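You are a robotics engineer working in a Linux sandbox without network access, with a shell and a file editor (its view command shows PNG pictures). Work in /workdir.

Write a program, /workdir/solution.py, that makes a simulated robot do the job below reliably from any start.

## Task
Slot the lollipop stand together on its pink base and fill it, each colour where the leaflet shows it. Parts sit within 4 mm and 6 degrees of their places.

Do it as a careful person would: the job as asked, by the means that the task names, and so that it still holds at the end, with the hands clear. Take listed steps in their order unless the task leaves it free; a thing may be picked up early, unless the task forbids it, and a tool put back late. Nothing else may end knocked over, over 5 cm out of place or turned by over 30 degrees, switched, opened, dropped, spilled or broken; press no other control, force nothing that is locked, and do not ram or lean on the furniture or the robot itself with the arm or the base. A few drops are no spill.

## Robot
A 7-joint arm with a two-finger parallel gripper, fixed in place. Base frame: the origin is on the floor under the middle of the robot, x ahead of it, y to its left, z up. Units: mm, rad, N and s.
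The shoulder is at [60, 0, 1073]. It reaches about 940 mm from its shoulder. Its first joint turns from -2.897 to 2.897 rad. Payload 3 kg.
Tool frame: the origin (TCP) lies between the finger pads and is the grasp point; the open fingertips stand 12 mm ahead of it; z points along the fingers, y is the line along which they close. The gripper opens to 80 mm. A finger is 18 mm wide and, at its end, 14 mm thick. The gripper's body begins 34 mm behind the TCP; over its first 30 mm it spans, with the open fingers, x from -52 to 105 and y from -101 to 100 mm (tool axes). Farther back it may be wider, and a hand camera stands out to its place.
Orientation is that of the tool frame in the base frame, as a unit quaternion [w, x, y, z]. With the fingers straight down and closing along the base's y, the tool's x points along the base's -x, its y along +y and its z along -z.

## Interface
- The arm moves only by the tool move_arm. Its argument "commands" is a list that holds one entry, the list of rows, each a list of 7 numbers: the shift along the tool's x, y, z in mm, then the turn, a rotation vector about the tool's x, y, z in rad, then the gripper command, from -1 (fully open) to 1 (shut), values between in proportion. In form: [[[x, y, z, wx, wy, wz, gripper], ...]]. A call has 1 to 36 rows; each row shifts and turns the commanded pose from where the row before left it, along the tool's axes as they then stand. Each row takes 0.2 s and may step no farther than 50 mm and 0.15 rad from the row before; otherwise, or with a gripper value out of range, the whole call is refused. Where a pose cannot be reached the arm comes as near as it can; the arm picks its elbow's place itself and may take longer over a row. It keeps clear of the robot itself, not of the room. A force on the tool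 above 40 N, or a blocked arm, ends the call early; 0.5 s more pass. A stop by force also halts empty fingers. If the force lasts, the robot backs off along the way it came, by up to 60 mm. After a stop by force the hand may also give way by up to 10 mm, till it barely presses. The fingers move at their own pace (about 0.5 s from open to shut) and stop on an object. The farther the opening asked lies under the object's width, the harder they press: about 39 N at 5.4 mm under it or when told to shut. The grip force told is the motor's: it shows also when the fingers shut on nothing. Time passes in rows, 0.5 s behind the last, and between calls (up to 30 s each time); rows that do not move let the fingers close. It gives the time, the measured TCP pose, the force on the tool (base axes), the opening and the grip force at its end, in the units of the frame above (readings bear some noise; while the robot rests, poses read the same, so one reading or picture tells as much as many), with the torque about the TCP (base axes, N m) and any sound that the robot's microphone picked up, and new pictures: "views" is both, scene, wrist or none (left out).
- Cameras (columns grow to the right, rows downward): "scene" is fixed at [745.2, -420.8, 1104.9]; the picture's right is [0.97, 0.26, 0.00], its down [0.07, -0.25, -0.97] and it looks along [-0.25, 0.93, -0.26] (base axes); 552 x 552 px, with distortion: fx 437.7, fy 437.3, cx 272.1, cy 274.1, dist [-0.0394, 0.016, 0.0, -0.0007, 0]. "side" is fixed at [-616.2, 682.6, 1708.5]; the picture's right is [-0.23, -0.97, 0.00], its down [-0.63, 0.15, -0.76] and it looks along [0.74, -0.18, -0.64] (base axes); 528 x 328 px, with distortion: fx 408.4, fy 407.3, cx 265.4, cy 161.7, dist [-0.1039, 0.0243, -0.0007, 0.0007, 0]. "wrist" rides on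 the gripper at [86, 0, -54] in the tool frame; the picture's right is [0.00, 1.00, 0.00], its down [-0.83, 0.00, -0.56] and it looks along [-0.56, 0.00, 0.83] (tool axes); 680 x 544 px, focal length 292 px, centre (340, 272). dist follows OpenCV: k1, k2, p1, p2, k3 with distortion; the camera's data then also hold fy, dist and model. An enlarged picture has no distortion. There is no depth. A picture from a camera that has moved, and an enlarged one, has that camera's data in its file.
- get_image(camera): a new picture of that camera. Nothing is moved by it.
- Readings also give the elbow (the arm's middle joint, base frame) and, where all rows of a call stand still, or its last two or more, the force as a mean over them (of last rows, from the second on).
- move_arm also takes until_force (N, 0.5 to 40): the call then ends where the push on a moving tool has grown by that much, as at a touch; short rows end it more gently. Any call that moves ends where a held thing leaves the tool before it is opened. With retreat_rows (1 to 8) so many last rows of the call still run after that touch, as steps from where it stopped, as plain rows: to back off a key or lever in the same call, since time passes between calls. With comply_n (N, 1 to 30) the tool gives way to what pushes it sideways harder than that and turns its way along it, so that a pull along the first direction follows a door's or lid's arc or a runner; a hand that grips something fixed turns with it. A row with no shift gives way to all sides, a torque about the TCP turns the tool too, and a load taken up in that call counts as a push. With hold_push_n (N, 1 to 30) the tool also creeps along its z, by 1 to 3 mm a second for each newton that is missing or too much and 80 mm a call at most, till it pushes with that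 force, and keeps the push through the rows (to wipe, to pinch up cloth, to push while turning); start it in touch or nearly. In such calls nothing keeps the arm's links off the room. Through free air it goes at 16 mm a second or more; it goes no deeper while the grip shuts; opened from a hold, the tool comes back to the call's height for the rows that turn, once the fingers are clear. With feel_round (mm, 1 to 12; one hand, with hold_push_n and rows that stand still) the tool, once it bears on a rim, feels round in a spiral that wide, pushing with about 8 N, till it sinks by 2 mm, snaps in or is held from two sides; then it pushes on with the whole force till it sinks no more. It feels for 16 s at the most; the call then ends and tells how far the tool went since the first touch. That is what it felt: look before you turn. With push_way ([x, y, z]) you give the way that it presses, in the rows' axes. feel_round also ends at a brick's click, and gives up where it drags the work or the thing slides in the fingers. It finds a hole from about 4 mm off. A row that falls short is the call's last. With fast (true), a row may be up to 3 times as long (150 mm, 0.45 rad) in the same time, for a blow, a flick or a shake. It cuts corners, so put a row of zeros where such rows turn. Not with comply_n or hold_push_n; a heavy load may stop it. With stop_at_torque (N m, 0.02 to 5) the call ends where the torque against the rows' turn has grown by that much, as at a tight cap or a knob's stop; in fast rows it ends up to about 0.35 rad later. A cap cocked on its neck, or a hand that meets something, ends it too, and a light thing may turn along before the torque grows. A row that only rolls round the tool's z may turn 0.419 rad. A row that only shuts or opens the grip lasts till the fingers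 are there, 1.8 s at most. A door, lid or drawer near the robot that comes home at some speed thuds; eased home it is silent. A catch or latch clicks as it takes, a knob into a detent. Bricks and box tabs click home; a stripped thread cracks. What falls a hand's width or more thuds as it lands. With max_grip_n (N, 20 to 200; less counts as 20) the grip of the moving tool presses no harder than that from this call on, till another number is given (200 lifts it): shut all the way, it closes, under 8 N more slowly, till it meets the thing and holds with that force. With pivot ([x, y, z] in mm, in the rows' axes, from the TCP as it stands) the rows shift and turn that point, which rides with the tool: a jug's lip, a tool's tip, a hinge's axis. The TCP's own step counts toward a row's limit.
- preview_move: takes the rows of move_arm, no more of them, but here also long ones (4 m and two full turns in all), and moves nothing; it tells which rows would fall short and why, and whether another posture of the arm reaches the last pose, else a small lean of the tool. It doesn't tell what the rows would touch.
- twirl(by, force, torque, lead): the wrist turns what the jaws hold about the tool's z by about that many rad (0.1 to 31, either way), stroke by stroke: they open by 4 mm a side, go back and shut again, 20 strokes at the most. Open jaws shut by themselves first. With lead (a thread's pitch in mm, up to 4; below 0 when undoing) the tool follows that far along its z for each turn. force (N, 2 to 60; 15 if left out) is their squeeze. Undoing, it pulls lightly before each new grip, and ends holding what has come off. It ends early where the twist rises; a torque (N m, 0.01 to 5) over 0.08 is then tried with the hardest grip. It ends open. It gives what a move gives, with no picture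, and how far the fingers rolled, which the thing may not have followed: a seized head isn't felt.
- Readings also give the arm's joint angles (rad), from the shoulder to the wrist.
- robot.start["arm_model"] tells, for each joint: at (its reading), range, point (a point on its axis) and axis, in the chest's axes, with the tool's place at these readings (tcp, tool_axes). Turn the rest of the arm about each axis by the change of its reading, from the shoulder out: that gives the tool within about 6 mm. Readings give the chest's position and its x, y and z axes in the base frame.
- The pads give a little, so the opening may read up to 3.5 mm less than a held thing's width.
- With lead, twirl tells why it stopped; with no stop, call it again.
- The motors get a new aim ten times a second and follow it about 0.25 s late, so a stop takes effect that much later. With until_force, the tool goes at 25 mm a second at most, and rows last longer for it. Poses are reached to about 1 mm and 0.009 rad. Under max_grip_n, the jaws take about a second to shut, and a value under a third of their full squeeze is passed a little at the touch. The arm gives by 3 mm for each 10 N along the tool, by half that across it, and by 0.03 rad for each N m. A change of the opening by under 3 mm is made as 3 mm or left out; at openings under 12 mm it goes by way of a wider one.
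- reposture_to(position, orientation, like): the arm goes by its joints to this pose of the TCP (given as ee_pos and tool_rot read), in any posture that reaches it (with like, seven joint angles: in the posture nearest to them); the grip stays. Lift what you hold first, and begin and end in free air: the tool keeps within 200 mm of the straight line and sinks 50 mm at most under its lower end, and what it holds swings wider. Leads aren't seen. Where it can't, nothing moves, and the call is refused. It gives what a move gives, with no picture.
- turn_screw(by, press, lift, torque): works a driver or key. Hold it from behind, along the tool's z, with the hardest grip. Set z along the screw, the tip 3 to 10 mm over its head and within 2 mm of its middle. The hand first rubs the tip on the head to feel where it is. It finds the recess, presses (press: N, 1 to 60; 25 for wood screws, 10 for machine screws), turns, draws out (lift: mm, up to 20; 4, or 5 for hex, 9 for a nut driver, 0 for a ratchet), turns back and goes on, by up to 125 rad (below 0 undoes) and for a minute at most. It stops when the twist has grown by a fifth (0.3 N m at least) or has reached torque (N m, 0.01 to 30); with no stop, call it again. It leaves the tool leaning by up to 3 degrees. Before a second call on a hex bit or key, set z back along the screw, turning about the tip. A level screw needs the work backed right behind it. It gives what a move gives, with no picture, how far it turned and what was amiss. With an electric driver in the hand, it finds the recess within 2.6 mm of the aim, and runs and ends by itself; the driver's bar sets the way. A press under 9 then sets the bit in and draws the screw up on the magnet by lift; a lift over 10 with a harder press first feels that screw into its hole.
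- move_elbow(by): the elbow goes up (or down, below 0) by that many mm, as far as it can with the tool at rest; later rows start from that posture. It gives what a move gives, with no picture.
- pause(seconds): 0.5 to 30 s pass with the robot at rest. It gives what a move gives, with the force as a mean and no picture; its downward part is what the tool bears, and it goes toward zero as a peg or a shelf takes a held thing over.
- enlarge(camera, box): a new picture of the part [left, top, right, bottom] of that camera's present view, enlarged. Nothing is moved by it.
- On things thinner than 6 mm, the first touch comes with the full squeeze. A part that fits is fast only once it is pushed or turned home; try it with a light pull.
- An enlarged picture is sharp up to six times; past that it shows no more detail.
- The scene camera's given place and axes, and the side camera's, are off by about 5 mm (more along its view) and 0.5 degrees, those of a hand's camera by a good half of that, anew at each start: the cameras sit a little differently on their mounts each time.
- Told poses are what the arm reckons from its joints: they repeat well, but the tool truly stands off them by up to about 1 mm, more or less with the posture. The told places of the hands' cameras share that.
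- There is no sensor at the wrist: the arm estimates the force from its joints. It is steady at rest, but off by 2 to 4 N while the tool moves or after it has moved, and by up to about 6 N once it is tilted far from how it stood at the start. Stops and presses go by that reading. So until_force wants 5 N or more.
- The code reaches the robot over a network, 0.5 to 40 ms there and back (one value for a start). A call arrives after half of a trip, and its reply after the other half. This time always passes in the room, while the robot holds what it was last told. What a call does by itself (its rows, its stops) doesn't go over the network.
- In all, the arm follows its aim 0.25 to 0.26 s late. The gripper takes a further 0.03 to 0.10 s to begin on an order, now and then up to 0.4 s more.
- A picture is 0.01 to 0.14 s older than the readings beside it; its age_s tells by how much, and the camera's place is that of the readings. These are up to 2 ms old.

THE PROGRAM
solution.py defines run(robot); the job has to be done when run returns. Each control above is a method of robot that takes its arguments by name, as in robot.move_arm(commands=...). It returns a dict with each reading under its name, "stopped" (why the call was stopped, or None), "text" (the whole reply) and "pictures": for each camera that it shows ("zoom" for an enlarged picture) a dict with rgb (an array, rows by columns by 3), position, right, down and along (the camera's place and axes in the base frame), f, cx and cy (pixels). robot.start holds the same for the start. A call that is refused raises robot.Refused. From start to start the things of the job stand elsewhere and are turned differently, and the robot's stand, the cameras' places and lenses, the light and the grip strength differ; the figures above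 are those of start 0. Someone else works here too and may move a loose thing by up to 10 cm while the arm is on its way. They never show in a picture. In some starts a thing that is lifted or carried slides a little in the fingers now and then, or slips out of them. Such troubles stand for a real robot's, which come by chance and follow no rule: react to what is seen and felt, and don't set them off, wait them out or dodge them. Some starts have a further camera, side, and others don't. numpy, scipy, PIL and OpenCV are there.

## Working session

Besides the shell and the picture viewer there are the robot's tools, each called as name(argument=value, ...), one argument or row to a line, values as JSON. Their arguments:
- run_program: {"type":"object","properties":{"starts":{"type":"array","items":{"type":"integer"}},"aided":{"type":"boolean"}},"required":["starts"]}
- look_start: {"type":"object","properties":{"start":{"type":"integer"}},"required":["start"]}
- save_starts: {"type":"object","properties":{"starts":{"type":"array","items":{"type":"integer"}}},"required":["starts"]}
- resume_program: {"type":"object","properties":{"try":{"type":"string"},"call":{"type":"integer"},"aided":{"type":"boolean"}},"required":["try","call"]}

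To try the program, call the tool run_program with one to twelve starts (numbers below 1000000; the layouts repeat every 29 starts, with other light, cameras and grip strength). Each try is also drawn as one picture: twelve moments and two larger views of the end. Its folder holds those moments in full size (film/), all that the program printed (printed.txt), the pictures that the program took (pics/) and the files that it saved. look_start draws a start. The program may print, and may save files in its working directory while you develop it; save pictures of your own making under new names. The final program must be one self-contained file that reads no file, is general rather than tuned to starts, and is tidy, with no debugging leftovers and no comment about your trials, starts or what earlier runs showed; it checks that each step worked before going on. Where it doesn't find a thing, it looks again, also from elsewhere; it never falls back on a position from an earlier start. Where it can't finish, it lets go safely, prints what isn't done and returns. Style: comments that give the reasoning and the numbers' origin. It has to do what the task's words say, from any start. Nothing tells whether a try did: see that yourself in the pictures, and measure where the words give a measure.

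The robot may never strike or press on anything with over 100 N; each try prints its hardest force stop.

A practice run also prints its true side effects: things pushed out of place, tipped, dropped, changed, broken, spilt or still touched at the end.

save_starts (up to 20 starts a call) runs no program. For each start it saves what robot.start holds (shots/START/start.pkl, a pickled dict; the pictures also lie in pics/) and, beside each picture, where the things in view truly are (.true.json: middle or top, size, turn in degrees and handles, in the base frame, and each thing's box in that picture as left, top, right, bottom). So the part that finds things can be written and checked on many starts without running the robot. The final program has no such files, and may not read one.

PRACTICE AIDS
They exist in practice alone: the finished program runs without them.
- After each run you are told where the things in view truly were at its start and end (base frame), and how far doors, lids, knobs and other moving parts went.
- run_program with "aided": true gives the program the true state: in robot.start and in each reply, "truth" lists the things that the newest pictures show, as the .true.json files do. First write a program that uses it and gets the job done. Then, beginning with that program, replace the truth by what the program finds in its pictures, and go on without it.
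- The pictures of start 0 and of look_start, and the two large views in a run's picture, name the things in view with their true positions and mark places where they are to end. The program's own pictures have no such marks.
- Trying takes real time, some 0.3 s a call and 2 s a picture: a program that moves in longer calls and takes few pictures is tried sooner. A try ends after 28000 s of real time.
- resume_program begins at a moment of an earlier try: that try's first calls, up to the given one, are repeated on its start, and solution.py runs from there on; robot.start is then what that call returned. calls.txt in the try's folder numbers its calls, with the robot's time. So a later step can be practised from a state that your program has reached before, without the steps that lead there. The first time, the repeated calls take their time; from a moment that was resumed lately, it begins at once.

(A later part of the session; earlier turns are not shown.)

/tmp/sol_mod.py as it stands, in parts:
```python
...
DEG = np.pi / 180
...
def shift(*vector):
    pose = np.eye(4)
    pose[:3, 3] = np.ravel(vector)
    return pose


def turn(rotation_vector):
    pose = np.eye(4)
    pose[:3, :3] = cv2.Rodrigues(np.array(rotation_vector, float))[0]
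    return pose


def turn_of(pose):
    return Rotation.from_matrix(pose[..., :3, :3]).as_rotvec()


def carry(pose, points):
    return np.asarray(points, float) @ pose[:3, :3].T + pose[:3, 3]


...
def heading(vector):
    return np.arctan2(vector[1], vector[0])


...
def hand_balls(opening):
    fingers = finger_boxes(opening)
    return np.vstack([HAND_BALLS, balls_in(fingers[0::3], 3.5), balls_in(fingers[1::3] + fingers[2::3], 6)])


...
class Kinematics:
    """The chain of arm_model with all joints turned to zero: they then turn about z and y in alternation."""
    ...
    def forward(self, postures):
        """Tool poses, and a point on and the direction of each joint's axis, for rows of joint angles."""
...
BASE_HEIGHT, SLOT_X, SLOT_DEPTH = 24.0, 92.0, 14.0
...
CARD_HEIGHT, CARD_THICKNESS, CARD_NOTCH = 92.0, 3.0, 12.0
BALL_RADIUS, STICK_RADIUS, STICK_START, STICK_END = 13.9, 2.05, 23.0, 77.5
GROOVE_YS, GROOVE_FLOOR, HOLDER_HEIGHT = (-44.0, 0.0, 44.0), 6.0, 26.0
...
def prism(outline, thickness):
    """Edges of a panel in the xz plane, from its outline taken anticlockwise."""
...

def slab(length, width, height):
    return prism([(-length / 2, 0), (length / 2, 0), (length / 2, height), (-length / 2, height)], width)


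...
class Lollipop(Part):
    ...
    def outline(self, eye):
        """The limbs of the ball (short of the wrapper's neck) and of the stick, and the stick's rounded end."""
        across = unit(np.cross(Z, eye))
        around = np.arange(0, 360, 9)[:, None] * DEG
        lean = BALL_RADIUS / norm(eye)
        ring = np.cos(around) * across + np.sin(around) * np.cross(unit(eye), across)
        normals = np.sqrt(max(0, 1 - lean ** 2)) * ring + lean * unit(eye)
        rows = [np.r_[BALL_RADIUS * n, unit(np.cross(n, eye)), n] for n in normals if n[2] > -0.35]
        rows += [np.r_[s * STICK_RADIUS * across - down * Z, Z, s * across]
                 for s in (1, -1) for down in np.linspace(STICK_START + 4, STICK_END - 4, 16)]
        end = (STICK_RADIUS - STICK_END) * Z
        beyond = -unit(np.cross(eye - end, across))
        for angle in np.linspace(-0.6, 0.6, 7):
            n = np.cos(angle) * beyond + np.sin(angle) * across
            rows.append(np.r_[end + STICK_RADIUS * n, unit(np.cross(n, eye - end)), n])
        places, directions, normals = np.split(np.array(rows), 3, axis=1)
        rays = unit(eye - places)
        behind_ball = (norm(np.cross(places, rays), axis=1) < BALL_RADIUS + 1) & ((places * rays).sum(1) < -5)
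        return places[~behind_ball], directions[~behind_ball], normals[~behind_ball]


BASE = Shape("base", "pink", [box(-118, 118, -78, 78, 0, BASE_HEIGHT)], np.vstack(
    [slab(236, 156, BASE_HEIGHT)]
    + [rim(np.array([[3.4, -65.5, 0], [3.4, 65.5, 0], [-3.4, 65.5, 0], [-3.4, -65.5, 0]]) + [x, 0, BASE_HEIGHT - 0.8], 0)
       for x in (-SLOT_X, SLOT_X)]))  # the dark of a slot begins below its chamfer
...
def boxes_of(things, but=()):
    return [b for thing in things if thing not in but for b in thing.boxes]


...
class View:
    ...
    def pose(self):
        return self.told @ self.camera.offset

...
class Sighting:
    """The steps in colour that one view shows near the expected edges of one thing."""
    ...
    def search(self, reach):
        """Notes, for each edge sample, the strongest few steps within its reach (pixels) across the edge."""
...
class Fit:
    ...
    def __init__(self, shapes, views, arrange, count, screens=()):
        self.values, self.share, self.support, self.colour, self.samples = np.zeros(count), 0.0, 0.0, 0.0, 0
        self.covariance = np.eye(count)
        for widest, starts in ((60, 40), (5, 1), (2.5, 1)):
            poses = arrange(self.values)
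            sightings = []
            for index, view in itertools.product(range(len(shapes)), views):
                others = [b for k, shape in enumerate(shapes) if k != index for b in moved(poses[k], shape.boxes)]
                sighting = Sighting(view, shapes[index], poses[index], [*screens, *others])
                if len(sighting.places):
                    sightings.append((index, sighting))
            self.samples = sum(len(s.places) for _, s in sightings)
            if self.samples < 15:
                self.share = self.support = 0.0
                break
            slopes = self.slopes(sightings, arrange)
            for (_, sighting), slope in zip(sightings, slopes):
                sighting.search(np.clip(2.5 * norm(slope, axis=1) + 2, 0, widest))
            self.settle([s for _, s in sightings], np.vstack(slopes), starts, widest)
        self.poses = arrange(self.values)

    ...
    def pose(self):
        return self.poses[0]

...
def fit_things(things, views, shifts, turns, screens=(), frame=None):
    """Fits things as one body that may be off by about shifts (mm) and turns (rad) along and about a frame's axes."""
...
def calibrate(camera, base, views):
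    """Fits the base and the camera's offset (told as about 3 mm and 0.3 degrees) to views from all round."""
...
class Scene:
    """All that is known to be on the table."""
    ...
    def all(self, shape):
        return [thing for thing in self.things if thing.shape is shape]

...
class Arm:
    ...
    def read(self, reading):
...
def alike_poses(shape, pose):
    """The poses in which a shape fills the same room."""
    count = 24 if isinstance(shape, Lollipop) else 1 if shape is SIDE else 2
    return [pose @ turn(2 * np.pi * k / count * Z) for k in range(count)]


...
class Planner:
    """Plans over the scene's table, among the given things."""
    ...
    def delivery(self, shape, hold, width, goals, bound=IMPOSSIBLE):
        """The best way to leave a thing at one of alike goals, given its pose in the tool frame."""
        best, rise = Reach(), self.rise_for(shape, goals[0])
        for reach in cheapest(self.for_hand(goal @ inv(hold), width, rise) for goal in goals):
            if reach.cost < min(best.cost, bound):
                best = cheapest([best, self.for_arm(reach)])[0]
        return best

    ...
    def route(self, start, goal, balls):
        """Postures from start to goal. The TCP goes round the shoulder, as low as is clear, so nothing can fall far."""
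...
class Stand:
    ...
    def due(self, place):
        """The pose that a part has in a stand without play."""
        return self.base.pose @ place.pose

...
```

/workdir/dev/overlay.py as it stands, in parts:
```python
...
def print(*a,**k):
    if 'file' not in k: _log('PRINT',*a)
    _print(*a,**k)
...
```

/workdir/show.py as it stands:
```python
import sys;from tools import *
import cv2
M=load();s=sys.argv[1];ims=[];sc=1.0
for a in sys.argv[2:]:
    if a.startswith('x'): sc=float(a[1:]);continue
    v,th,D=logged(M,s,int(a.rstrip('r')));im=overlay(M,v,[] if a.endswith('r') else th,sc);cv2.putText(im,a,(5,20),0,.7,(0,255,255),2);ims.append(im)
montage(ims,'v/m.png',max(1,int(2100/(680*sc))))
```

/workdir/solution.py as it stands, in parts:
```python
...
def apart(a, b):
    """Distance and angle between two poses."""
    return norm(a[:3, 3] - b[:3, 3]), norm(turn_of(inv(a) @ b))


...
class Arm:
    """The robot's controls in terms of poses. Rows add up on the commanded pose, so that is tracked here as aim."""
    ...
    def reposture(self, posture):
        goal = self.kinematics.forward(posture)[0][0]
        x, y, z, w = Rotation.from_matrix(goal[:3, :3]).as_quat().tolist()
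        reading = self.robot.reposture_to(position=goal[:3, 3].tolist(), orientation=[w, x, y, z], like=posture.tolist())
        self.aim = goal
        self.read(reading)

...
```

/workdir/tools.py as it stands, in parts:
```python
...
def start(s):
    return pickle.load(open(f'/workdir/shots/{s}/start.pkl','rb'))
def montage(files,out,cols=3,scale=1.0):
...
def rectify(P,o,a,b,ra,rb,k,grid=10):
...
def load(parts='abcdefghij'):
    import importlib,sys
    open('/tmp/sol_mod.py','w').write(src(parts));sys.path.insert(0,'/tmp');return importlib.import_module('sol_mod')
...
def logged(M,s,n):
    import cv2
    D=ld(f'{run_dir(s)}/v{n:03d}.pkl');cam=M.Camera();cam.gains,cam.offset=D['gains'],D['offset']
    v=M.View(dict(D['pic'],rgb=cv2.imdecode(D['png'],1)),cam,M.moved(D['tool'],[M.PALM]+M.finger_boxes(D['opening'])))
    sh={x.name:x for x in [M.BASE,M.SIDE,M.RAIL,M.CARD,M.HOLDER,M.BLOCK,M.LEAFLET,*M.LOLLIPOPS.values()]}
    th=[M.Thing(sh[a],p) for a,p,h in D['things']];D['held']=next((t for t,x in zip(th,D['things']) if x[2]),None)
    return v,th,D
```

View /workdir/v/m.png

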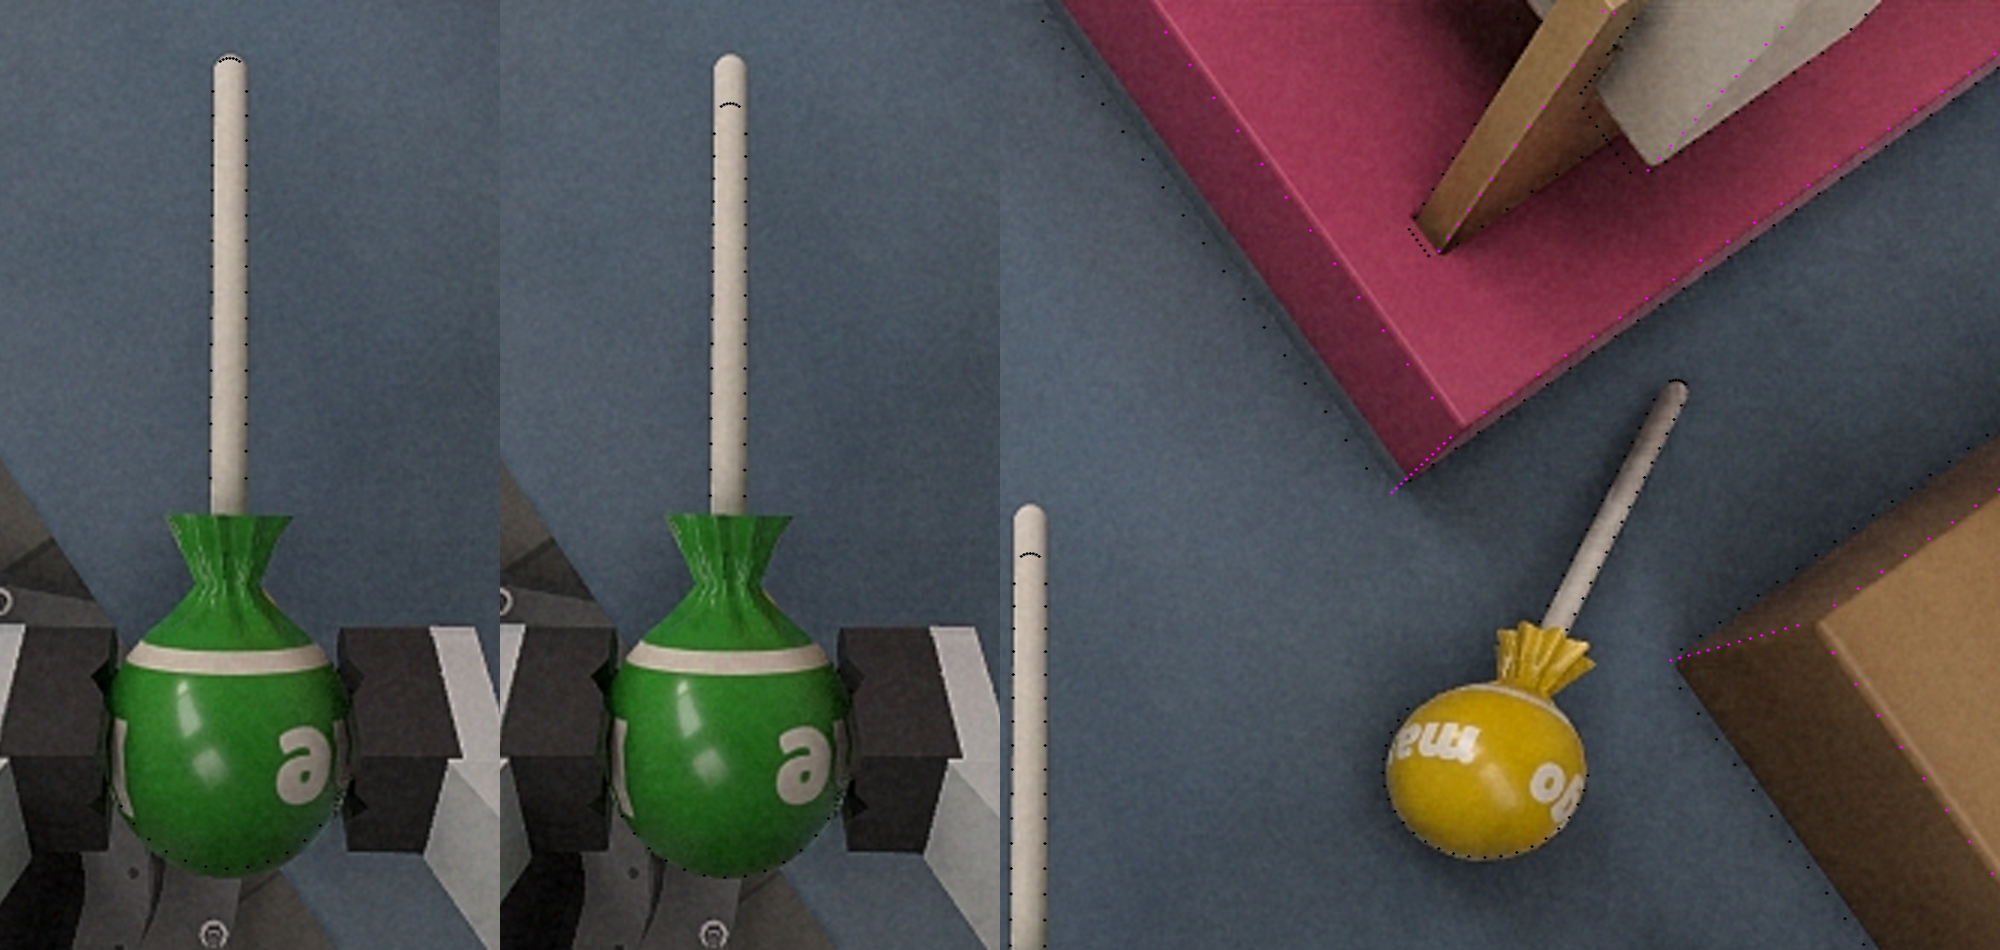

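```bash
cd /workdir && cat > /tmp/a.py <<'E'
import sys;sys.path.insert(0,'/workdir')
from tools import *
import cv2
M=load()
from sol_mod import *
np.set_printoptions(precision=2,suppress=True,linewidth=200)
for n in list(range(3,55)):
    v,th,D=logged(M,'013_start18',n)
    if n<12:
        _,th,D2=logged(M,'013_start18',12); v.camera.offset=D2['offset']
    b=[t for t in th if t.shape is BASE][0]
    f=fit_things([b],[v],(2,2,2),(0.002,0.002,0.01),boxes_of(th,[b]))
    if f.samples>60: print(n,f.samples,'%.2f'%f.support,f.pose[:3,3],'%.2f'%(heading(f.pose[:3,0])/DEG),'sd',2*np.sqrt(np.diag(f.covariance))[:3],'eye',v.pose[:3,3].round(),'along',v.pose[:3,2], D['pic'].get('age_s'))
print(D['offset'][:3,3],turn_of(D['offset'])/DEG,D['pic'])
E
python3 /tmp/a.py
```

```text
3 179 0.88 [561.18 360.19 740.18] -89.49 sd [0.47 0.75 0.86] eye [ 447. -102. 1164.] along [ 0.46 -0.12 -0.88] 0.033
4 379 0.97 [561.81 360.64 739.39] -89.66 sd [0.22 0.45 0.64] eye [ 453.   71. 1165.] along [ 0.47  0.09 -0.88] 0.026
5 379 0.96 [561.73 359.42 740.57] -89.66 sd [0.31 0.21 0.62] eye [ 386.  230. 1165.] along [ 0.39  0.27 -0.88] 0.038
6 336 0.85 [561.82 359.28 740.44] -89.65 sd [0.42 0.15 0.52] eye [ 259.  347. 1165.] along [ 0.24  0.41 -0.88] 0.037
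7 336 0.95 [561.88 359.27 740.01] -89.55 sd [0.3  0.21 0.62] eye [ 389.  463. 1176.] along [ 0.24 -0.24 -0.94] 0.026
8 379 0.89 [561.52 359.45 740.48] -89.60 sd [0.31 0.22 0.6 ] eye [ 390.  234. 1194.] along [ 0.04  0.03 -1.  ] 0.037
9 329 0.80 [561.25 359.64 740.76] -89.59 sd [0.23 0.33 0.66] eye [ 607.  157. 1177.] along [-0.14  0.31 -0.94] 0.029
13 161 0.82 [559.62 359.18 741.04] -89.80 sd [0.32 0.33 0.51] eye [472. 614. 998.] along [ 0.72  0.02 -0.69] 0.021
14 144 0.83 [559.01 359.85 741.56] -89.80 sd [0.73 0.67 0.85] eye [480. 613. 959.] along [ 0.72  0.02 -0.69] 0.018
15 145 0.83 [559.87 359.18 741.09] -89.77 sd [0.73 0.69 0.97] eye [484. 614. 979.] along [ 0.72  0.02 -0.69] 0.028
16 101 1.00 [560.93 359.14 739.66] -89.60 sd [0.16 0.15 0.31] eye [611. 357. 984.] along [-0.    0.72 -0.69] 0.014
17 71 1.00 [561.07 358.88 739.62] -89.61 sd [0.13 0.14 0.23] eye [610. 356. 962.] along [-0.    0.72 -0.69] 0.026
18 71 1.00 [560.87 358.29 739.38] -89.61 sd [0.12 0.13 0.21] eye [611. 355. 943.] along [-0.    0.72 -0.69] 0.017
19 76 1.00 [561.17 358.41 739.5 ] -89.44 sd [0.14 0.17 0.3 ] eye [ 611.  343. 1003.] along [-0.    0.72 -0.69] 0.016
20 192 0.78 [560.64 357.81 738.69] -89.58 sd [0.2  0.34 0.5 ] eye [ 656.  638. 1044.] along [-0.18 -0.01 -0.98] 0.018
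21 154 0.81 [560.74 357.87 739.02] -89.51 sd [0.22 0.4  0.51] eye [ 672.  638. 1007.] along [-0.18 -0.01 -0.98] 0.021
22 173 0.84 [560.55 357.68 738.74] -89.51 sd [0.21 0.37 0.5 ] eye [ 681.  638. 1038.] along [-0.18 -0.01 -0.98] 0.031
23 170 0.80 [560.58 359.12 739.77] -89.54 sd [0.19 0.13 0.39] eye [ 611.  211. 1031.] along [-0.    0.18 -0.98] 0.023
24 187 0.78 [561.05 359.37 740.07] -89.67 sd [0.17 0.13 0.3 ] eye [ 611.  211. 1010.] along [-0.    0.18 -0.98] 0.035
25 180 0.93 [560.88 359.53 739.97] -89.57 sd [0.16 0.11 0.25] eye [611. 212. 992.] along [-0.    0.18 -0.98] 0.016
26 195 0.91 [561.08 359.04 739.4 ] -89.81 sd [0.16 0.12 0.35] eye [ 611.  236. 1046.] along [-0.    0.18 -0.98] 0.032
29 76 0.79 [564.1  359.03 740.73] -89.61 sd [0.13 0.15 0.22] eye [431. 275. 850.] along [-0.03  0.56 -0.83] 0.044
30 92 1.00 [561.26 358.44 740.29] -89.63 sd [0.16 0.05 0.23] eye [520. 246. 935.] along [-0.    0.56 -0.83] 0.037
31 90 0.80 [560.92 358.45 740.27] -89.70 sd [0.1  0.04 0.13] eye [520. 243. 876.] along [-0.01  0.56 -0.83] 0.018
32 82 0.79 [561.21 358.37 740.05] -89.62 sd [0.1  0.03 0.12] eye [520. 244. 860.] along [-0.    0.55 -0.83] 0.037
33 74 0.75 [561.42 358.26 739.89] -89.60 sd [0.16 0.04 0.17] eye [520. 244. 879.] along [-0.    0.55 -0.83] 0.032
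34 80 0.87 [561.32 357.95 739.95] -89.66 sd [0.1  0.03 0.11] eye [520. 243. 857.] along [ 0.    0.56 -0.83] 0.041
35 92 0.90 [561.47 358.19 739.7 ] -89.67 sd [0.1  0.04 0.13] eye [520. 243. 876.] along [ 0.    0.56 -0.83] 0.012
36 82 0.80 [561.27 358.22 739.84] -89.65 sd [0.11 0.03 0.11] eye [521. 245. 856.] along [ 0.    0.56 -0.83] 0.015
37 139 0.95 [561.29 358.37 740.  ] -89.69 sd [0.09 0.05 0.15] eye [521. 245. 916.] along [ 0.    0.56 -0.83] 0.037
44 174 0.80 [561.65 358.89 738.66] -89.75 sd [0.12 0.05 0.25] eye [568. 223. 940.] along [ 0.    0.72 -0.69] 0.036
45 88 1.00 [561.17 357.45 739.89] -89.52 sd [0.2  0.05 0.53] eye [542. 493. 944.] along [-0.02  0.56 -0.83] 0.038
46 87 1.00 [561.26 358.05 740.79] -89.54 sd [0.26 0.06 0.63] eye [541. 492. 904.] along [-0.02  0.56 -0.83] 0.028
47 88 1.00 [561.01 358.27 739.92] -89.52 sd [0.2  0.05 0.5 ] eye [541. 492. 934.] along [-0.03  0.56 -0.83] 0.044
48 167 0.98 [561.36 359.83 739.35] -89.70 sd [0.16 0.11 0.54] eye [ 611.  227. 1083.] along [-0.    0.56 -0.83] 0.019
49 185 0.96 [561.17 358.98 739.43] -89.82 sd [0.16 0.11 0.48] eye [ 611.  229. 1068.] along [-0.01  0.55 -0.84] 0.041
50 181 0.87 [561.39 359.38 738.43] -89.65 sd [0.15 0.09 0.41] eye [ 612.  228. 1026.] along [-0.    0.56 -0.83] 0.031
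51 182 0.98 [561.08 359.56 739.28] -89.74 sd [0.17 0.11 0.5 ] eye [ 611.  228. 1086.] along [-0.    0.56 -0.83] 0.034
52 65 1.00 [564.81 359.64 742.01] -89.53 sd [1.06 0.4  1.5 ] eye [378. 201. 900.] along [ 0.02  0.02 -1.  ] 0.043
54 93 0.93 [566.13 359.46 739.36] -89.54 sd [0.51 0.11 0.82] eye [398. 228. 888.] along [ 0.02  0.02 -1.  ] 0.016
[-0.65 -0.57  0.91] [-0.02 -0.04 -0.19] {'position': array([398.3, 227.4, 889.1]), 'right': array([ 0.82, -0.57,  0.  ]), 'down': array([-0.57, -0.82, -0.03]), 'along': array([ 0.02,  0.02, -1.  ]), 'f': 291.7, 'cx': 340.0, 'cy': 272.0, 'age_s': 0.016}
```

```bash
cd /workdir && python3 show.py 013_start18 29 52 8 x1.5
```

```text
(no output)
```

View /workdir/v/m.png

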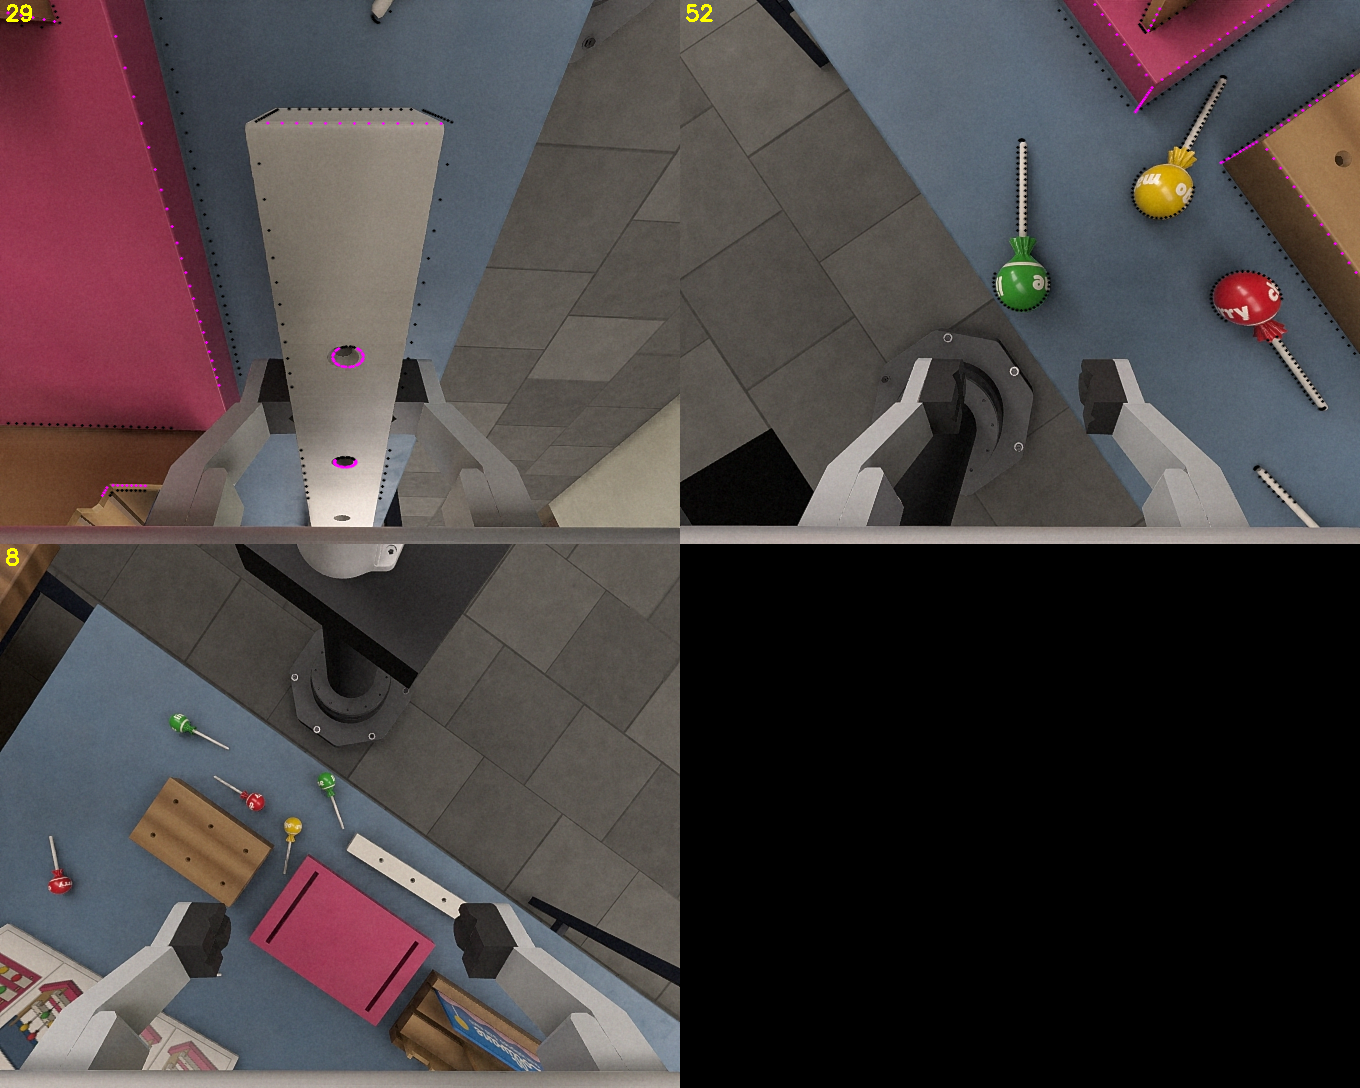

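```bash
cd /workdir && cat > /tmp/a.py <<'E'
import sys;sys.path.insert(0,'/workdir')
from tools import *
import cv2
M=load()
from sol_mod import *
np.set_printoptions(precision=2,suppress=True,linewidth=200)
ims=[]
for n in (8,5,29,54,25,37):
    v,th,D=logged(M,'013_start18',n)
    _,th,D2=logged(M,'013_start18',54); v.camera.offset=D2['offset']
    b=[t for t in th if t.shape is BASE][0]
    P=dict(rgb=v.raw,position=v.pose[:3,3],right=v.pose[:3,0],down=v.pose[:3,1],along=v.pose[:3,2],f=v.focal,cx=340,cy=272)
    ims.append(rectify(P,carry(b.pose,[0,0,24]),b.pose[:3,0],b.pose[:3,1],(-130,130),(-95,95),3.5))
montage(ims,'v/m.png',2)
E
python3 /tmp/a.py
```

```text
(no output)
```

View /workdir/v/m.png

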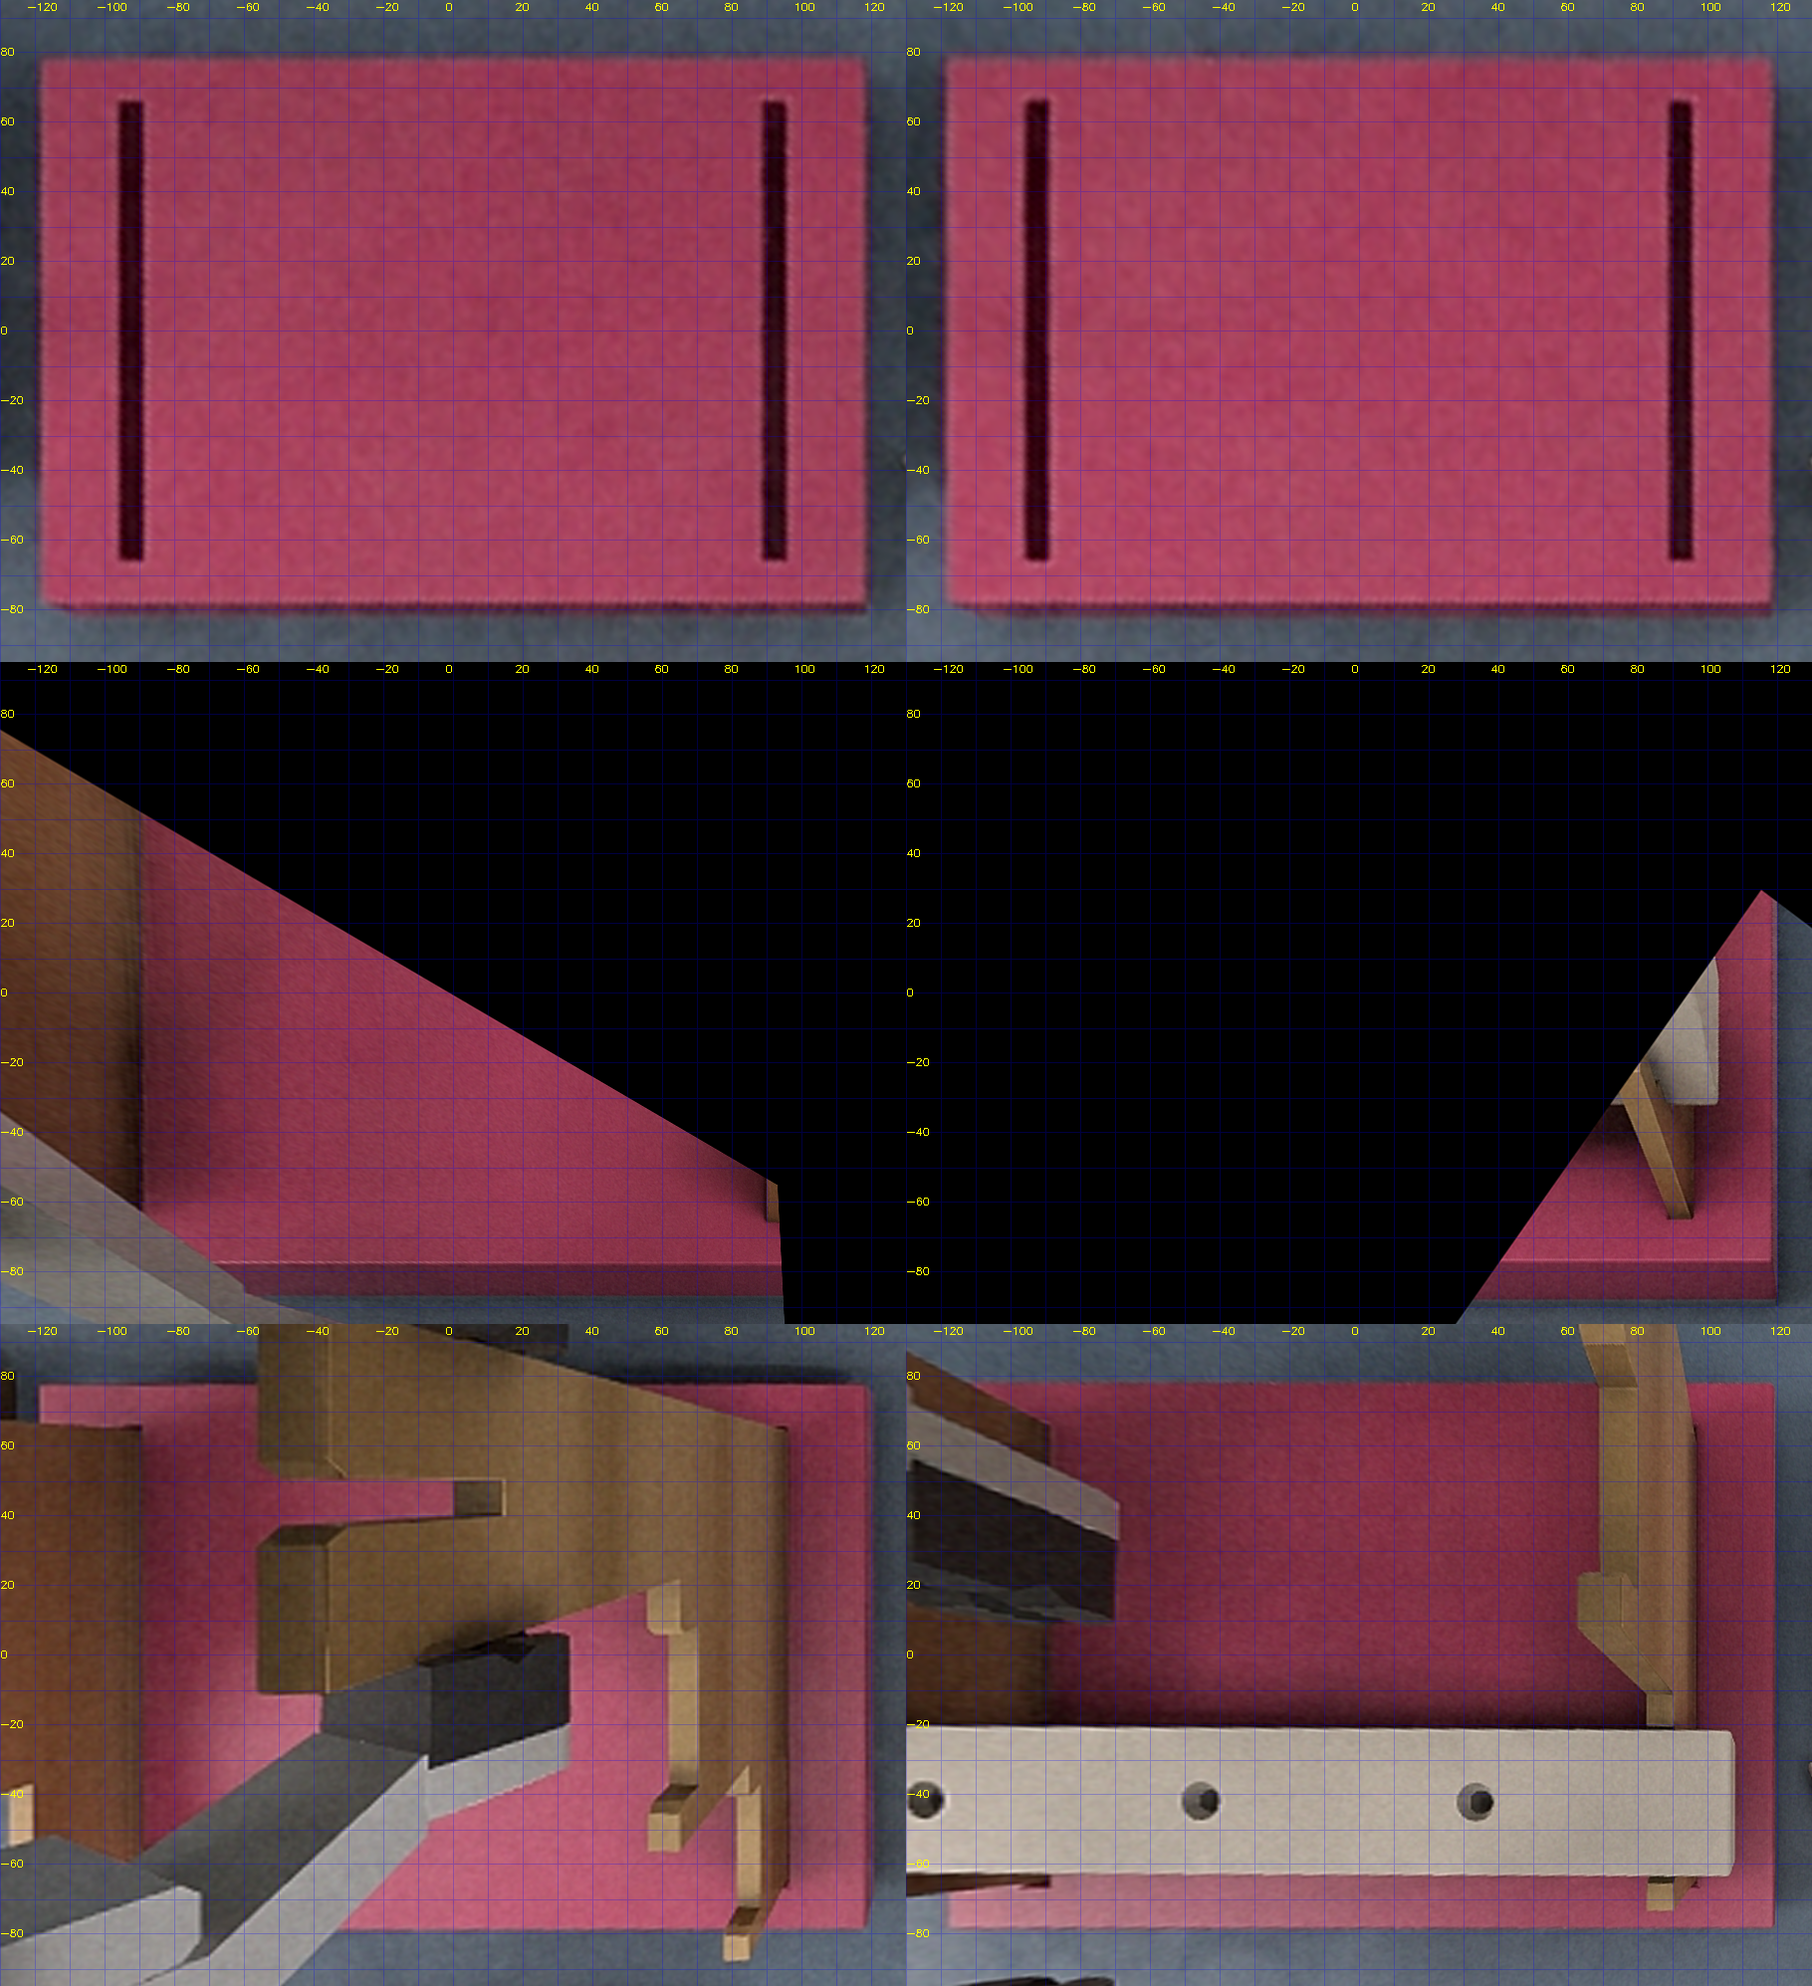

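```bash
cd /workdir && python3 - <<'E'
import re
p='src/c_shapes.py';s=open(p).read()
s=s.replace('''def slab(length, width, height):
    return prism([(-length / 2, 0), (length / 2, 0), (length / 2, height), (-length / 2, height)], width)''','''def slab(length, width, top, bottom=0):
    return prism([(-length / 2, bottom), (length / 2, bottom), (length / 2, top), (-length / 2, top)], width)''')
s=s.replace("[slab(236, 156, BASE_HEIGHT)]","[slab(236, 156, BASE_HEIGHT, 4)]  # it stands on feet")
open(p,'w').write(s)
E
cat > /tmp/a.py <<'E'
import sys;sys.path.insert(0,'/workdir')
from tools import *
import cv2
M=load()
from sol_mod import *
np.set_printoptions(precision=2,suppress=True,linewidth=200)
R='013_start18'
vs=[logged(M,R,n)[0] for n in range(3,10)]
_,th,D=logged(M,R,12)
cam=vs[0].camera
for v in vs: v.camera=cam
b=[t for t in th if t.shape is BASE][0]
for k in range(2):
    f=calibrate(cam,b,vs);b.pose=f.pose;print(f.support,b.pose[:3,3],cam.offset[:3,3],turn_of(cam.offset)/DEG)
# residuals of the lollipop parts in close views
for ns,idx in (((52,53),None),((10,11),None)):
  V=[logged(M,R,n) for n in ns]
  for v,_,_ in V: v.camera=cam
  th=V[-1][1]
  for t in th:
    if isinstance(t.shape,Lollipop):
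        f=fit_things([t],[v for v,_,_ in V]+vs,1,0.03,boxes_of(th,[t]))
        for v,_,_ in V:
            s=Sighting(v,t.shape,f.pose,boxes_of(th,[t]))
            if len(s.places)<50: continue
            s.search(np.full(len(s.places),2.5));mm=s.steps[:,0]*carry(inv(v.pose),carry(f.pose,s.places))[:,2]/v.focal;z=s.places[:,2]
            print(t.shape.name,f.pose[:3,3],'tip z %.2f'%carry(f.pose,-(STICK_END-2)*Z)[2],'d %.0f'%norm(f.pose[:3,3]-v.pose[:3,3]),'ball %.2f stick %.2f tip %.2f'%(np.median(mm[z>-20]),np.mean(np.clip(mm[(z<-20)&(z>-75)],-1,1)),np.median(mm[z<-75])))
E
python3 /tmp/a.py
```

```text
0.8707648275794387 [561.34 359.46 740.89] [-0.59 -0.57  0.88] [-0.02 -0.04 -0.2 ]
0.8709068190969137 [561.34 359.46 740.9 ] [-0.59 -0.57  0.87] [-0.03 -0.04 -0.2 ]
red lollipop [465.15 129.01 754.61] tip z 743.46 d 184 ball -0.51 stick -0.25 tip 0.05
yellow lollipop [462.99 196.9  754.49] tip z 743.40 d 169 ball -0.16 stick -0.16 tip -0.24
yellow lollipop [462.99 196.9  754.49] tip z 743.40 d 134 ball -0.26 stick -0.17 tip -0.11
green lollipop [378.48 199.06 753.27] tip z 743.08 d 147 ball -0.10 stick -0.24 tip -0.23
green lollipop [378.48 199.06 753.27] tip z 743.08 d 115 ball -0.09 stick -0.19 tip 0.05
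red lollipop [743.   -41.56 753.18] tip z 742.69 d 312 ball -0.61 stick -0.54 tip 0.14
red lollipop [743.   -41.56 753.18] tip z 742.69 d 295 ball -0.25 stick -0.04 tip -0.01
yellow lollipop [765.16 175.57 753.82] tip z 744.06 d 146 ball -0.22 stick -0.13 tip 0.11
yellow lollipop [765.16 175.57 753.82] tip z 744.06 d 116 ball -0.45 stick -0.10 tip 0.01
```

```bash
cd /workdir && sed -i 's/= 13.9, 2.05, 23.0, 77.5/= 13.7, 1.9, 23.0, 77.5/; s/STICK_END - 4, 16)\]/STICK_END - 4, 9)]/' src/c_shapes.py && cat > /tmp/a.py <<'E'
import sys;sys.path.insert(0,'/workdir')
from tools import *
import cv2
M=load()
from sol_mod import *
np.set_printoptions(precision=2,suppress=True,linewidth=200)
v,th,D=logged(M,'013_start18',54)
h=D['held'];T=inv(D['tool']);p0=h.pose
print('prior',carry(T@p0,[[0,0,0],-STICK_END*Z]).ravel())
rng=np.random.default_rng(1)
for k in range(8):
    h.pose=p0 if k==0 else D['tool']@shift(rng.normal(size=3)*[1,.3,1])@turn(rng.normal(size=3)*0.03)@T@p0
    f=M.fit_things([h],[v],(2,1,2),0.04,M.boxes_of(th,[h]),D['tool'])
    s=Sighting(v,h.shape,f.pose,boxes_of(th,[h]));s.search(np.full(len(s.places),2.5));mm=s.steps[:,0]*carry(inv(v.pose),carry(f.pose,s.places))[:,2]/v.focal;z=s.places[:,2]
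    print('%.2f'%f.support,carry(T@f.pose,[[0,0,0],-STICK_END*Z]).ravel(),'ball %.2f stick %.2f tip %.2f'%(np.median(mm[z>-20]),np.mean(np.clip(mm[(z<-20)&(z>-75)],-1,1)),np.median(mm[z<-75])),(z>-20).sum())
E
python3 /tmp/a.py
```

```text
prior [-0.64  0.17  4.77 57.52  0.3  55.99]
0.95 [-0.45 -0.06  3.61 58.37  0.35 54.07] ball -0.03 stick -0.09 tip 0.01 13
0.95 [-0.81 -0.06  3.78 58.49  0.35 53.68] ball -0.04 stick -0.09 tip 0.01 13
0.95 [-0.65 -0.06  3.7  58.43  0.35 53.87] ball -0.03 stick -0.09 tip 0.02 13
0.95 [-0.61 -0.06  3.69 58.42  0.35 53.91] ball -0.04 stick -0.09 tip 0.02 13
1.00 [-1.23 -0.06  3.97 58.61  0.34 53.21] ball -0.05 stick -0.10 tip 0.02 13
1.00 [-1.22 -0.07  3.96 58.6   0.34 53.23] ball -0.05 stick -0.10 tip 0.02 13
0.95 [-0.17 -0.06  3.49 58.29  0.35 54.37] ball -0.03 stick -0.09 tip 0.01 13
0.02 [-1.11 -0.07  3.91 55.78  0.4  56.54] ball -0.04 stick -0.04 tip -1.47 13
```

```bash
cd /workdir && sed -i 's/= 13.7, 1.9, 23.0, 77.5/= 13.7, 1.85, 23.0, 77.5/' src/c_shapes.py && sed -i 's/((60, 40), (5, 1), (2.5, 1))/((60, 40), (12, 8), (2.5, 1))/' src/d_vision.py && tail -8 runs/013_start18/calls.txt | cut -c1-400; cat > /tmp/a.py <<'E'
import sys;sys.path.insert(0,'/workdir')
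from tools import *
M=load()
from sol_mod import *
np.set_printoptions(precision=2,suppress=True,linewidth=200)
v,th,D=logged(M,'013_start18',54)
h=D['held'];K=Kinematics(start(18));sc=Scene();sc.table_height=D['h'];sc.table_outline=D['outline'];sc.things=th
P=Planner(K,sc,[t for t in th if t is not h]);st=Stand(sc.all(BASE)[0],(['green','red','yellow'],['red','yellow','green']))
hold=inv(D['tool'])@h.pose
d=P.delivery(h.shape,hold,26,alike_poses(h.shape,st.due(st.places[5])))
print(d.cost,d.tool,K.low,K.high)
balls=np.vstack([hand_balls(26),np.c_[carry(hold,h.shape.balls[:,:3]),h.shape.balls[:,3]]])
for q in [D['posture'],*P.route(D['posture'],d.laden,balls)]:
    T,p,a=K.forward(q);print(q,T[0,:3,3],T[0,:3,2],'elbow',p[0,3],'wrist',p[0,4])
E
python3 /tmp/a.py
```

```text
174 227.7 s get_image
175 230.2 s move_arm
176 230.3 s get_image
177 232.1 s move_arm
178 233.2 s move_arm
179 234.9 s move_arm
180 235.0 s get_image
181 236.9 s reposture_to
0.5777084493055369 [[ -0.58  -0.47   0.66 563.26]
 [ -0.31   0.88   0.35 413.38]
 [ -0.75  -0.    -0.66 913.7 ]
 [  0.     0.     0.     1.  ]] [-2.86 -1.73 -2.86  0.57 -2.86 -0.58 -3.65] [2.86 1.73 2.86 3.04 2.86 3.12 2.08]
[ 0.94  0.21 -0.36  2.71  2.49  0.46  0.34] [376.19 195.2  794.01] [ 0.34  0.48 -0.81] elbow [ 168.03   97.95 1365.23] wrist [ 321.21  167.99 1010.41]
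[ 1.41 -0.45 -0.72  2.77  2.11 -0.15  0.68] [375.91 195.33 953.38] [ 0.36  0.48 -0.8 ] elbow [ 101.18  -88.16 1384.76] wrist [ 286.92  174.   1158.85]
[ 1.26 -0.06 -0.49  2.51  2.15 -0.04 -0.11] [443.83 261.68 953.33] [ 0.45  0.41 -0.79] elbow [ 113.55   38.67 1392.84] wrist [ 329.08  255.98 1146.7 ]
[ 1.3   0.23 -0.5   2.2   2.28 -0.07 -1.05] [506.54 334.49 953.61] [ 0.54  0.37 -0.76] elbow [ 137.06  127.35 1363.7 ] wrist [ 376.43  340.8  1136.97]
[ 1.51  0.57 -0.73  1.9   2.38 -0.03 -1.87] [563.25 413.38 953.7 ] [ 0.66  0.36 -0.66] elbow [ 128.43  218.73 1305.67] wrist [ 401.24  422.08 1109.49]
```

```bash
cd /workdir && cat src/[a-f]*.py > solution.py && cat >> solution.py <<'E'
def run(robot):
    np.set_printoptions(precision=2,suppress=True,linewidth=200)
    print(robot.start['joint angles'],robot.start['ee_pos'],list(robot.start.keys()))
    K=Kinematics(dict({'chest position':[0,0,1073],'arm_model':{'point':[[60,0,0]],'range':[[-3,3]]*7}}))
    W=np.array([[1.41,-0.45,-0.72,2.77,2.11,-0.15,0.68],[1.26,-0.06,-0.49,2.51,2.15,-0.04,-0.11],[1.3,0.23,-0.5,2.2,2.28,-0.07,-1.05],[1.51,0.57,-0.73,1.9,2.38,-0.03,-1.87]])
    def go(q,like=True):
        g=K.forward(q)[0][0];x,y,z,w=Rotation.from_matrix(g[:3,:3]).as_quat().tolist()
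        try:
            r=robot.reposture_to(position=g[:3,3].tolist(),orientation=[w,x,y,z],**({'like':q.tolist()} if like else {}))
            print('ok',q,np.array(r['joint angles']),r['time_s'],r['stopped']);return True
        except robot.Refused as e: print('refused',q,e)
    go(W[1]);go((W[0]+W[1])/2);go(W[1]);go(W[2]);go(W[3]);go(W[1]);go(W[0]);go(W[3])
E
```

```text
(no output)
```

resume_program(
  try="013_start18",
  call=181,
)

```text
start 18: the program ran to its end; ended at 245 s after 8 calls; force stops 0; side effects: lolly green is still touched; picture: runs/014_start18/film.png
truly, at the start (base frame, mm): stand base middle [561.0, 358.0, 752.0], turned 90.0 degrees; stepped side middle [579.0, 665.0, 833.0], turned -89.0 degrees; stepped side middle [625.0, 586.0, 833.0], turned 91.0 degrees; drilled rail middle [424.0, 629.0, 751.0], turned 86.0 degrees; drilled rail middle [423.0, 389.0, 751.0], turned -87.0 degrees; header card middle [536.0, 623.0, 792.0], turned -89.0 degrees; red lollipop middle [724.0, -67.0, 748.0], turned 140.0 degrees; yellow lollipop middle [748.0, 201.0, 748.0], turned 30.0 degrees; green lollipop middle [430.0, 2.0, 748.0], turned 5.0 degrees; green lollipop middle [396.0, 224.0, 748.0], turned -33.0 degrees; red lollipop middle [468.0, 97.0, 748.0], turned -177.0 degrees; yellow lollipop middle [491.0, 209.0, 748.0], turned -64.0 degrees; drilled block middle [560.0, 100.0, 754.0], turned -90.0 degrees; panel holder middle [580.0, 625.0, 753.0], turned -89.0 degrees
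truly, at the end (base frame, mm): stand base middle [561.0, 358.0, 752.0], turned 90.0 degrees; stepped side middle [561.0, 451.0, 837.0], turned 0.0 degrees; stepped side middle [561.0, 267.0, 837.0], turned 0.0 degrees; drilled rail middle [567.0, 358.0, 841.0], turned 90.0 degrees; drilled rail middle [520.0, 359.0, 796.0], turned -90.0 degrees; header card middle [609.0, 358.0, 934.0], turned -90.0 degrees; red lollipop middle [724.0, -67.0, 748.0], turned 140.0 degrees; yellow lollipop middle [743.0, 211.0, 748.0], turned -15.0 degrees; green lollipop middle [430.0, 2.0, 748.0], turned 5.0 degrees; green lollipop middle [566.0, 414.0, 920.0], turned 133.0 degrees; red lollipop middle [468.0, 97.0, 748.0], turned -177.0 degrees; yellow lollipop middle [491.0, 209.0, 748.0], turned -64.0 degrees; panel holder middle [580.0, 625.0, 753.0], turned -88.0 degrees; drilled block middle [560.0, 100.0, 754.0], turned -90.0 degrees
[1.403, -0.445, -0.7, 2.782, 2.068, -0.15, 0.731] [375.7, 195.0, 953.4] ['stopped', 'text', 'time_s', 'ee_pos', 'tool_rot', 'force', 'ft_torque', 'opening', 'grip_force', 'joint angles', 'elbow', 'chest position', 'chest axes', 'pictures', 'arm_model']
refused [ 1.26 -0.06 -0.49  2.51  2.15 -0.04 -0.11] it found no way there; nothing moved
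ok [ 1.33 -0.26 -0.6   2.64  2.13 -0.1   0.29] [ 1.3  -0.25 -0.57  2.65  2.08 -0.09  0.35] 238.2 None
ok [ 1.26 -0.06 -0.49  2.51  2.15 -0.04 -0.11] [ 1.15 -0.06 -0.38  2.52  2.1  -0.04 -0.05] 239.5 None
ok [ 1.3   0.23 -0.5   2.2   2.28 -0.07 -1.05] [ 1.36  0.23 -0.56  2.21  2.25 -0.06 -1.  ] 242.5 None
ok [ 1.51  0.57 -0.73  1.9   2.38 -0.03 -1.87] [ 1.51  0.57 -0.73  1.9   2.38 -0.03 -1.86] 244.6 None
refused [ 1.26 -0.06 -0.49  2.51  2.15 -0.04 -0.11] it found no way there; nothing moved
refused [ 1.41 -0.45 -0.72  2.77  2.11 -0.15  0.68] it found no way there; nothing moved
ok [ 1.51  0.57 -0.73  1.9   2.38 -0.03 -1.87] [ 1.51  0.57 -0.73  1.9   2.38 -0.03 -1.86] 245.4 None
```

```bash
cd /workdir && cat src/[a-f]*.py > solution.py && cat >> solution.py <<'E'
def run(robot):
    np.set_printoptions(precision=2,suppress=True,linewidth=200)
    A=Arm(robot);K=A.kinematics
    W=np.array([[1.41,-0.45,-0.72,2.77,2.11,-0.15,0.68],[1.26,-0.06,-0.49,2.51,2.15,-0.04,-0.11],[1.3,0.23,-0.5,2.2,2.28,-0.07,-1.05],[1.51,0.57,-0.73,1.9,2.38,-0.03,-1.87]])
    def trace(qs):
        qs=[A.posture,*qs]
        D=np.vstack([np.linspace(a,b,2+int(np.abs(a-b).max()/0.1))[1:] for a,b in zip(qs,qs[1:])])
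        for D in np.array_split(D,1+len(D)//35):
            P=[A.aim,*K.forward(D)[0]]
            rows=[[*(inv(a)@b)[:3,3],*turn_of(inv(a)@b),1] for a,b in zip(P,P[1:])]+[[0]*6+[1]]
            try: r=robot.move_arm(commands=[np.array(rows).tolist()]);A.aim=P[-1];A.read(r)
            except robot.Refused as e: print(e);return
            print(len(rows),D[-1],A.posture,np.array(apart(A.tool,P[-1])),r['time_s'],r['stopped'])
    trace(W[1:]);trace(W[2::-1])
    up=np.array([0.3,-0.3,0,2.3,0,0.9,0.3])
    A.width=0;A.reposture(up);print(A.posture)
    for d in ([0.6,0.2,-0.6,-0.2,0.8,0,-1],[0,0,0,0,0,0,0],[-.5,.2,.7,-.3,-1.2,-.3,1],[0,0,0,0,0,0,0],[0.2,0.3,0,-0.4,2.2,-.5,-2]): trace([up+d])
E
```

```text
(no output)
```

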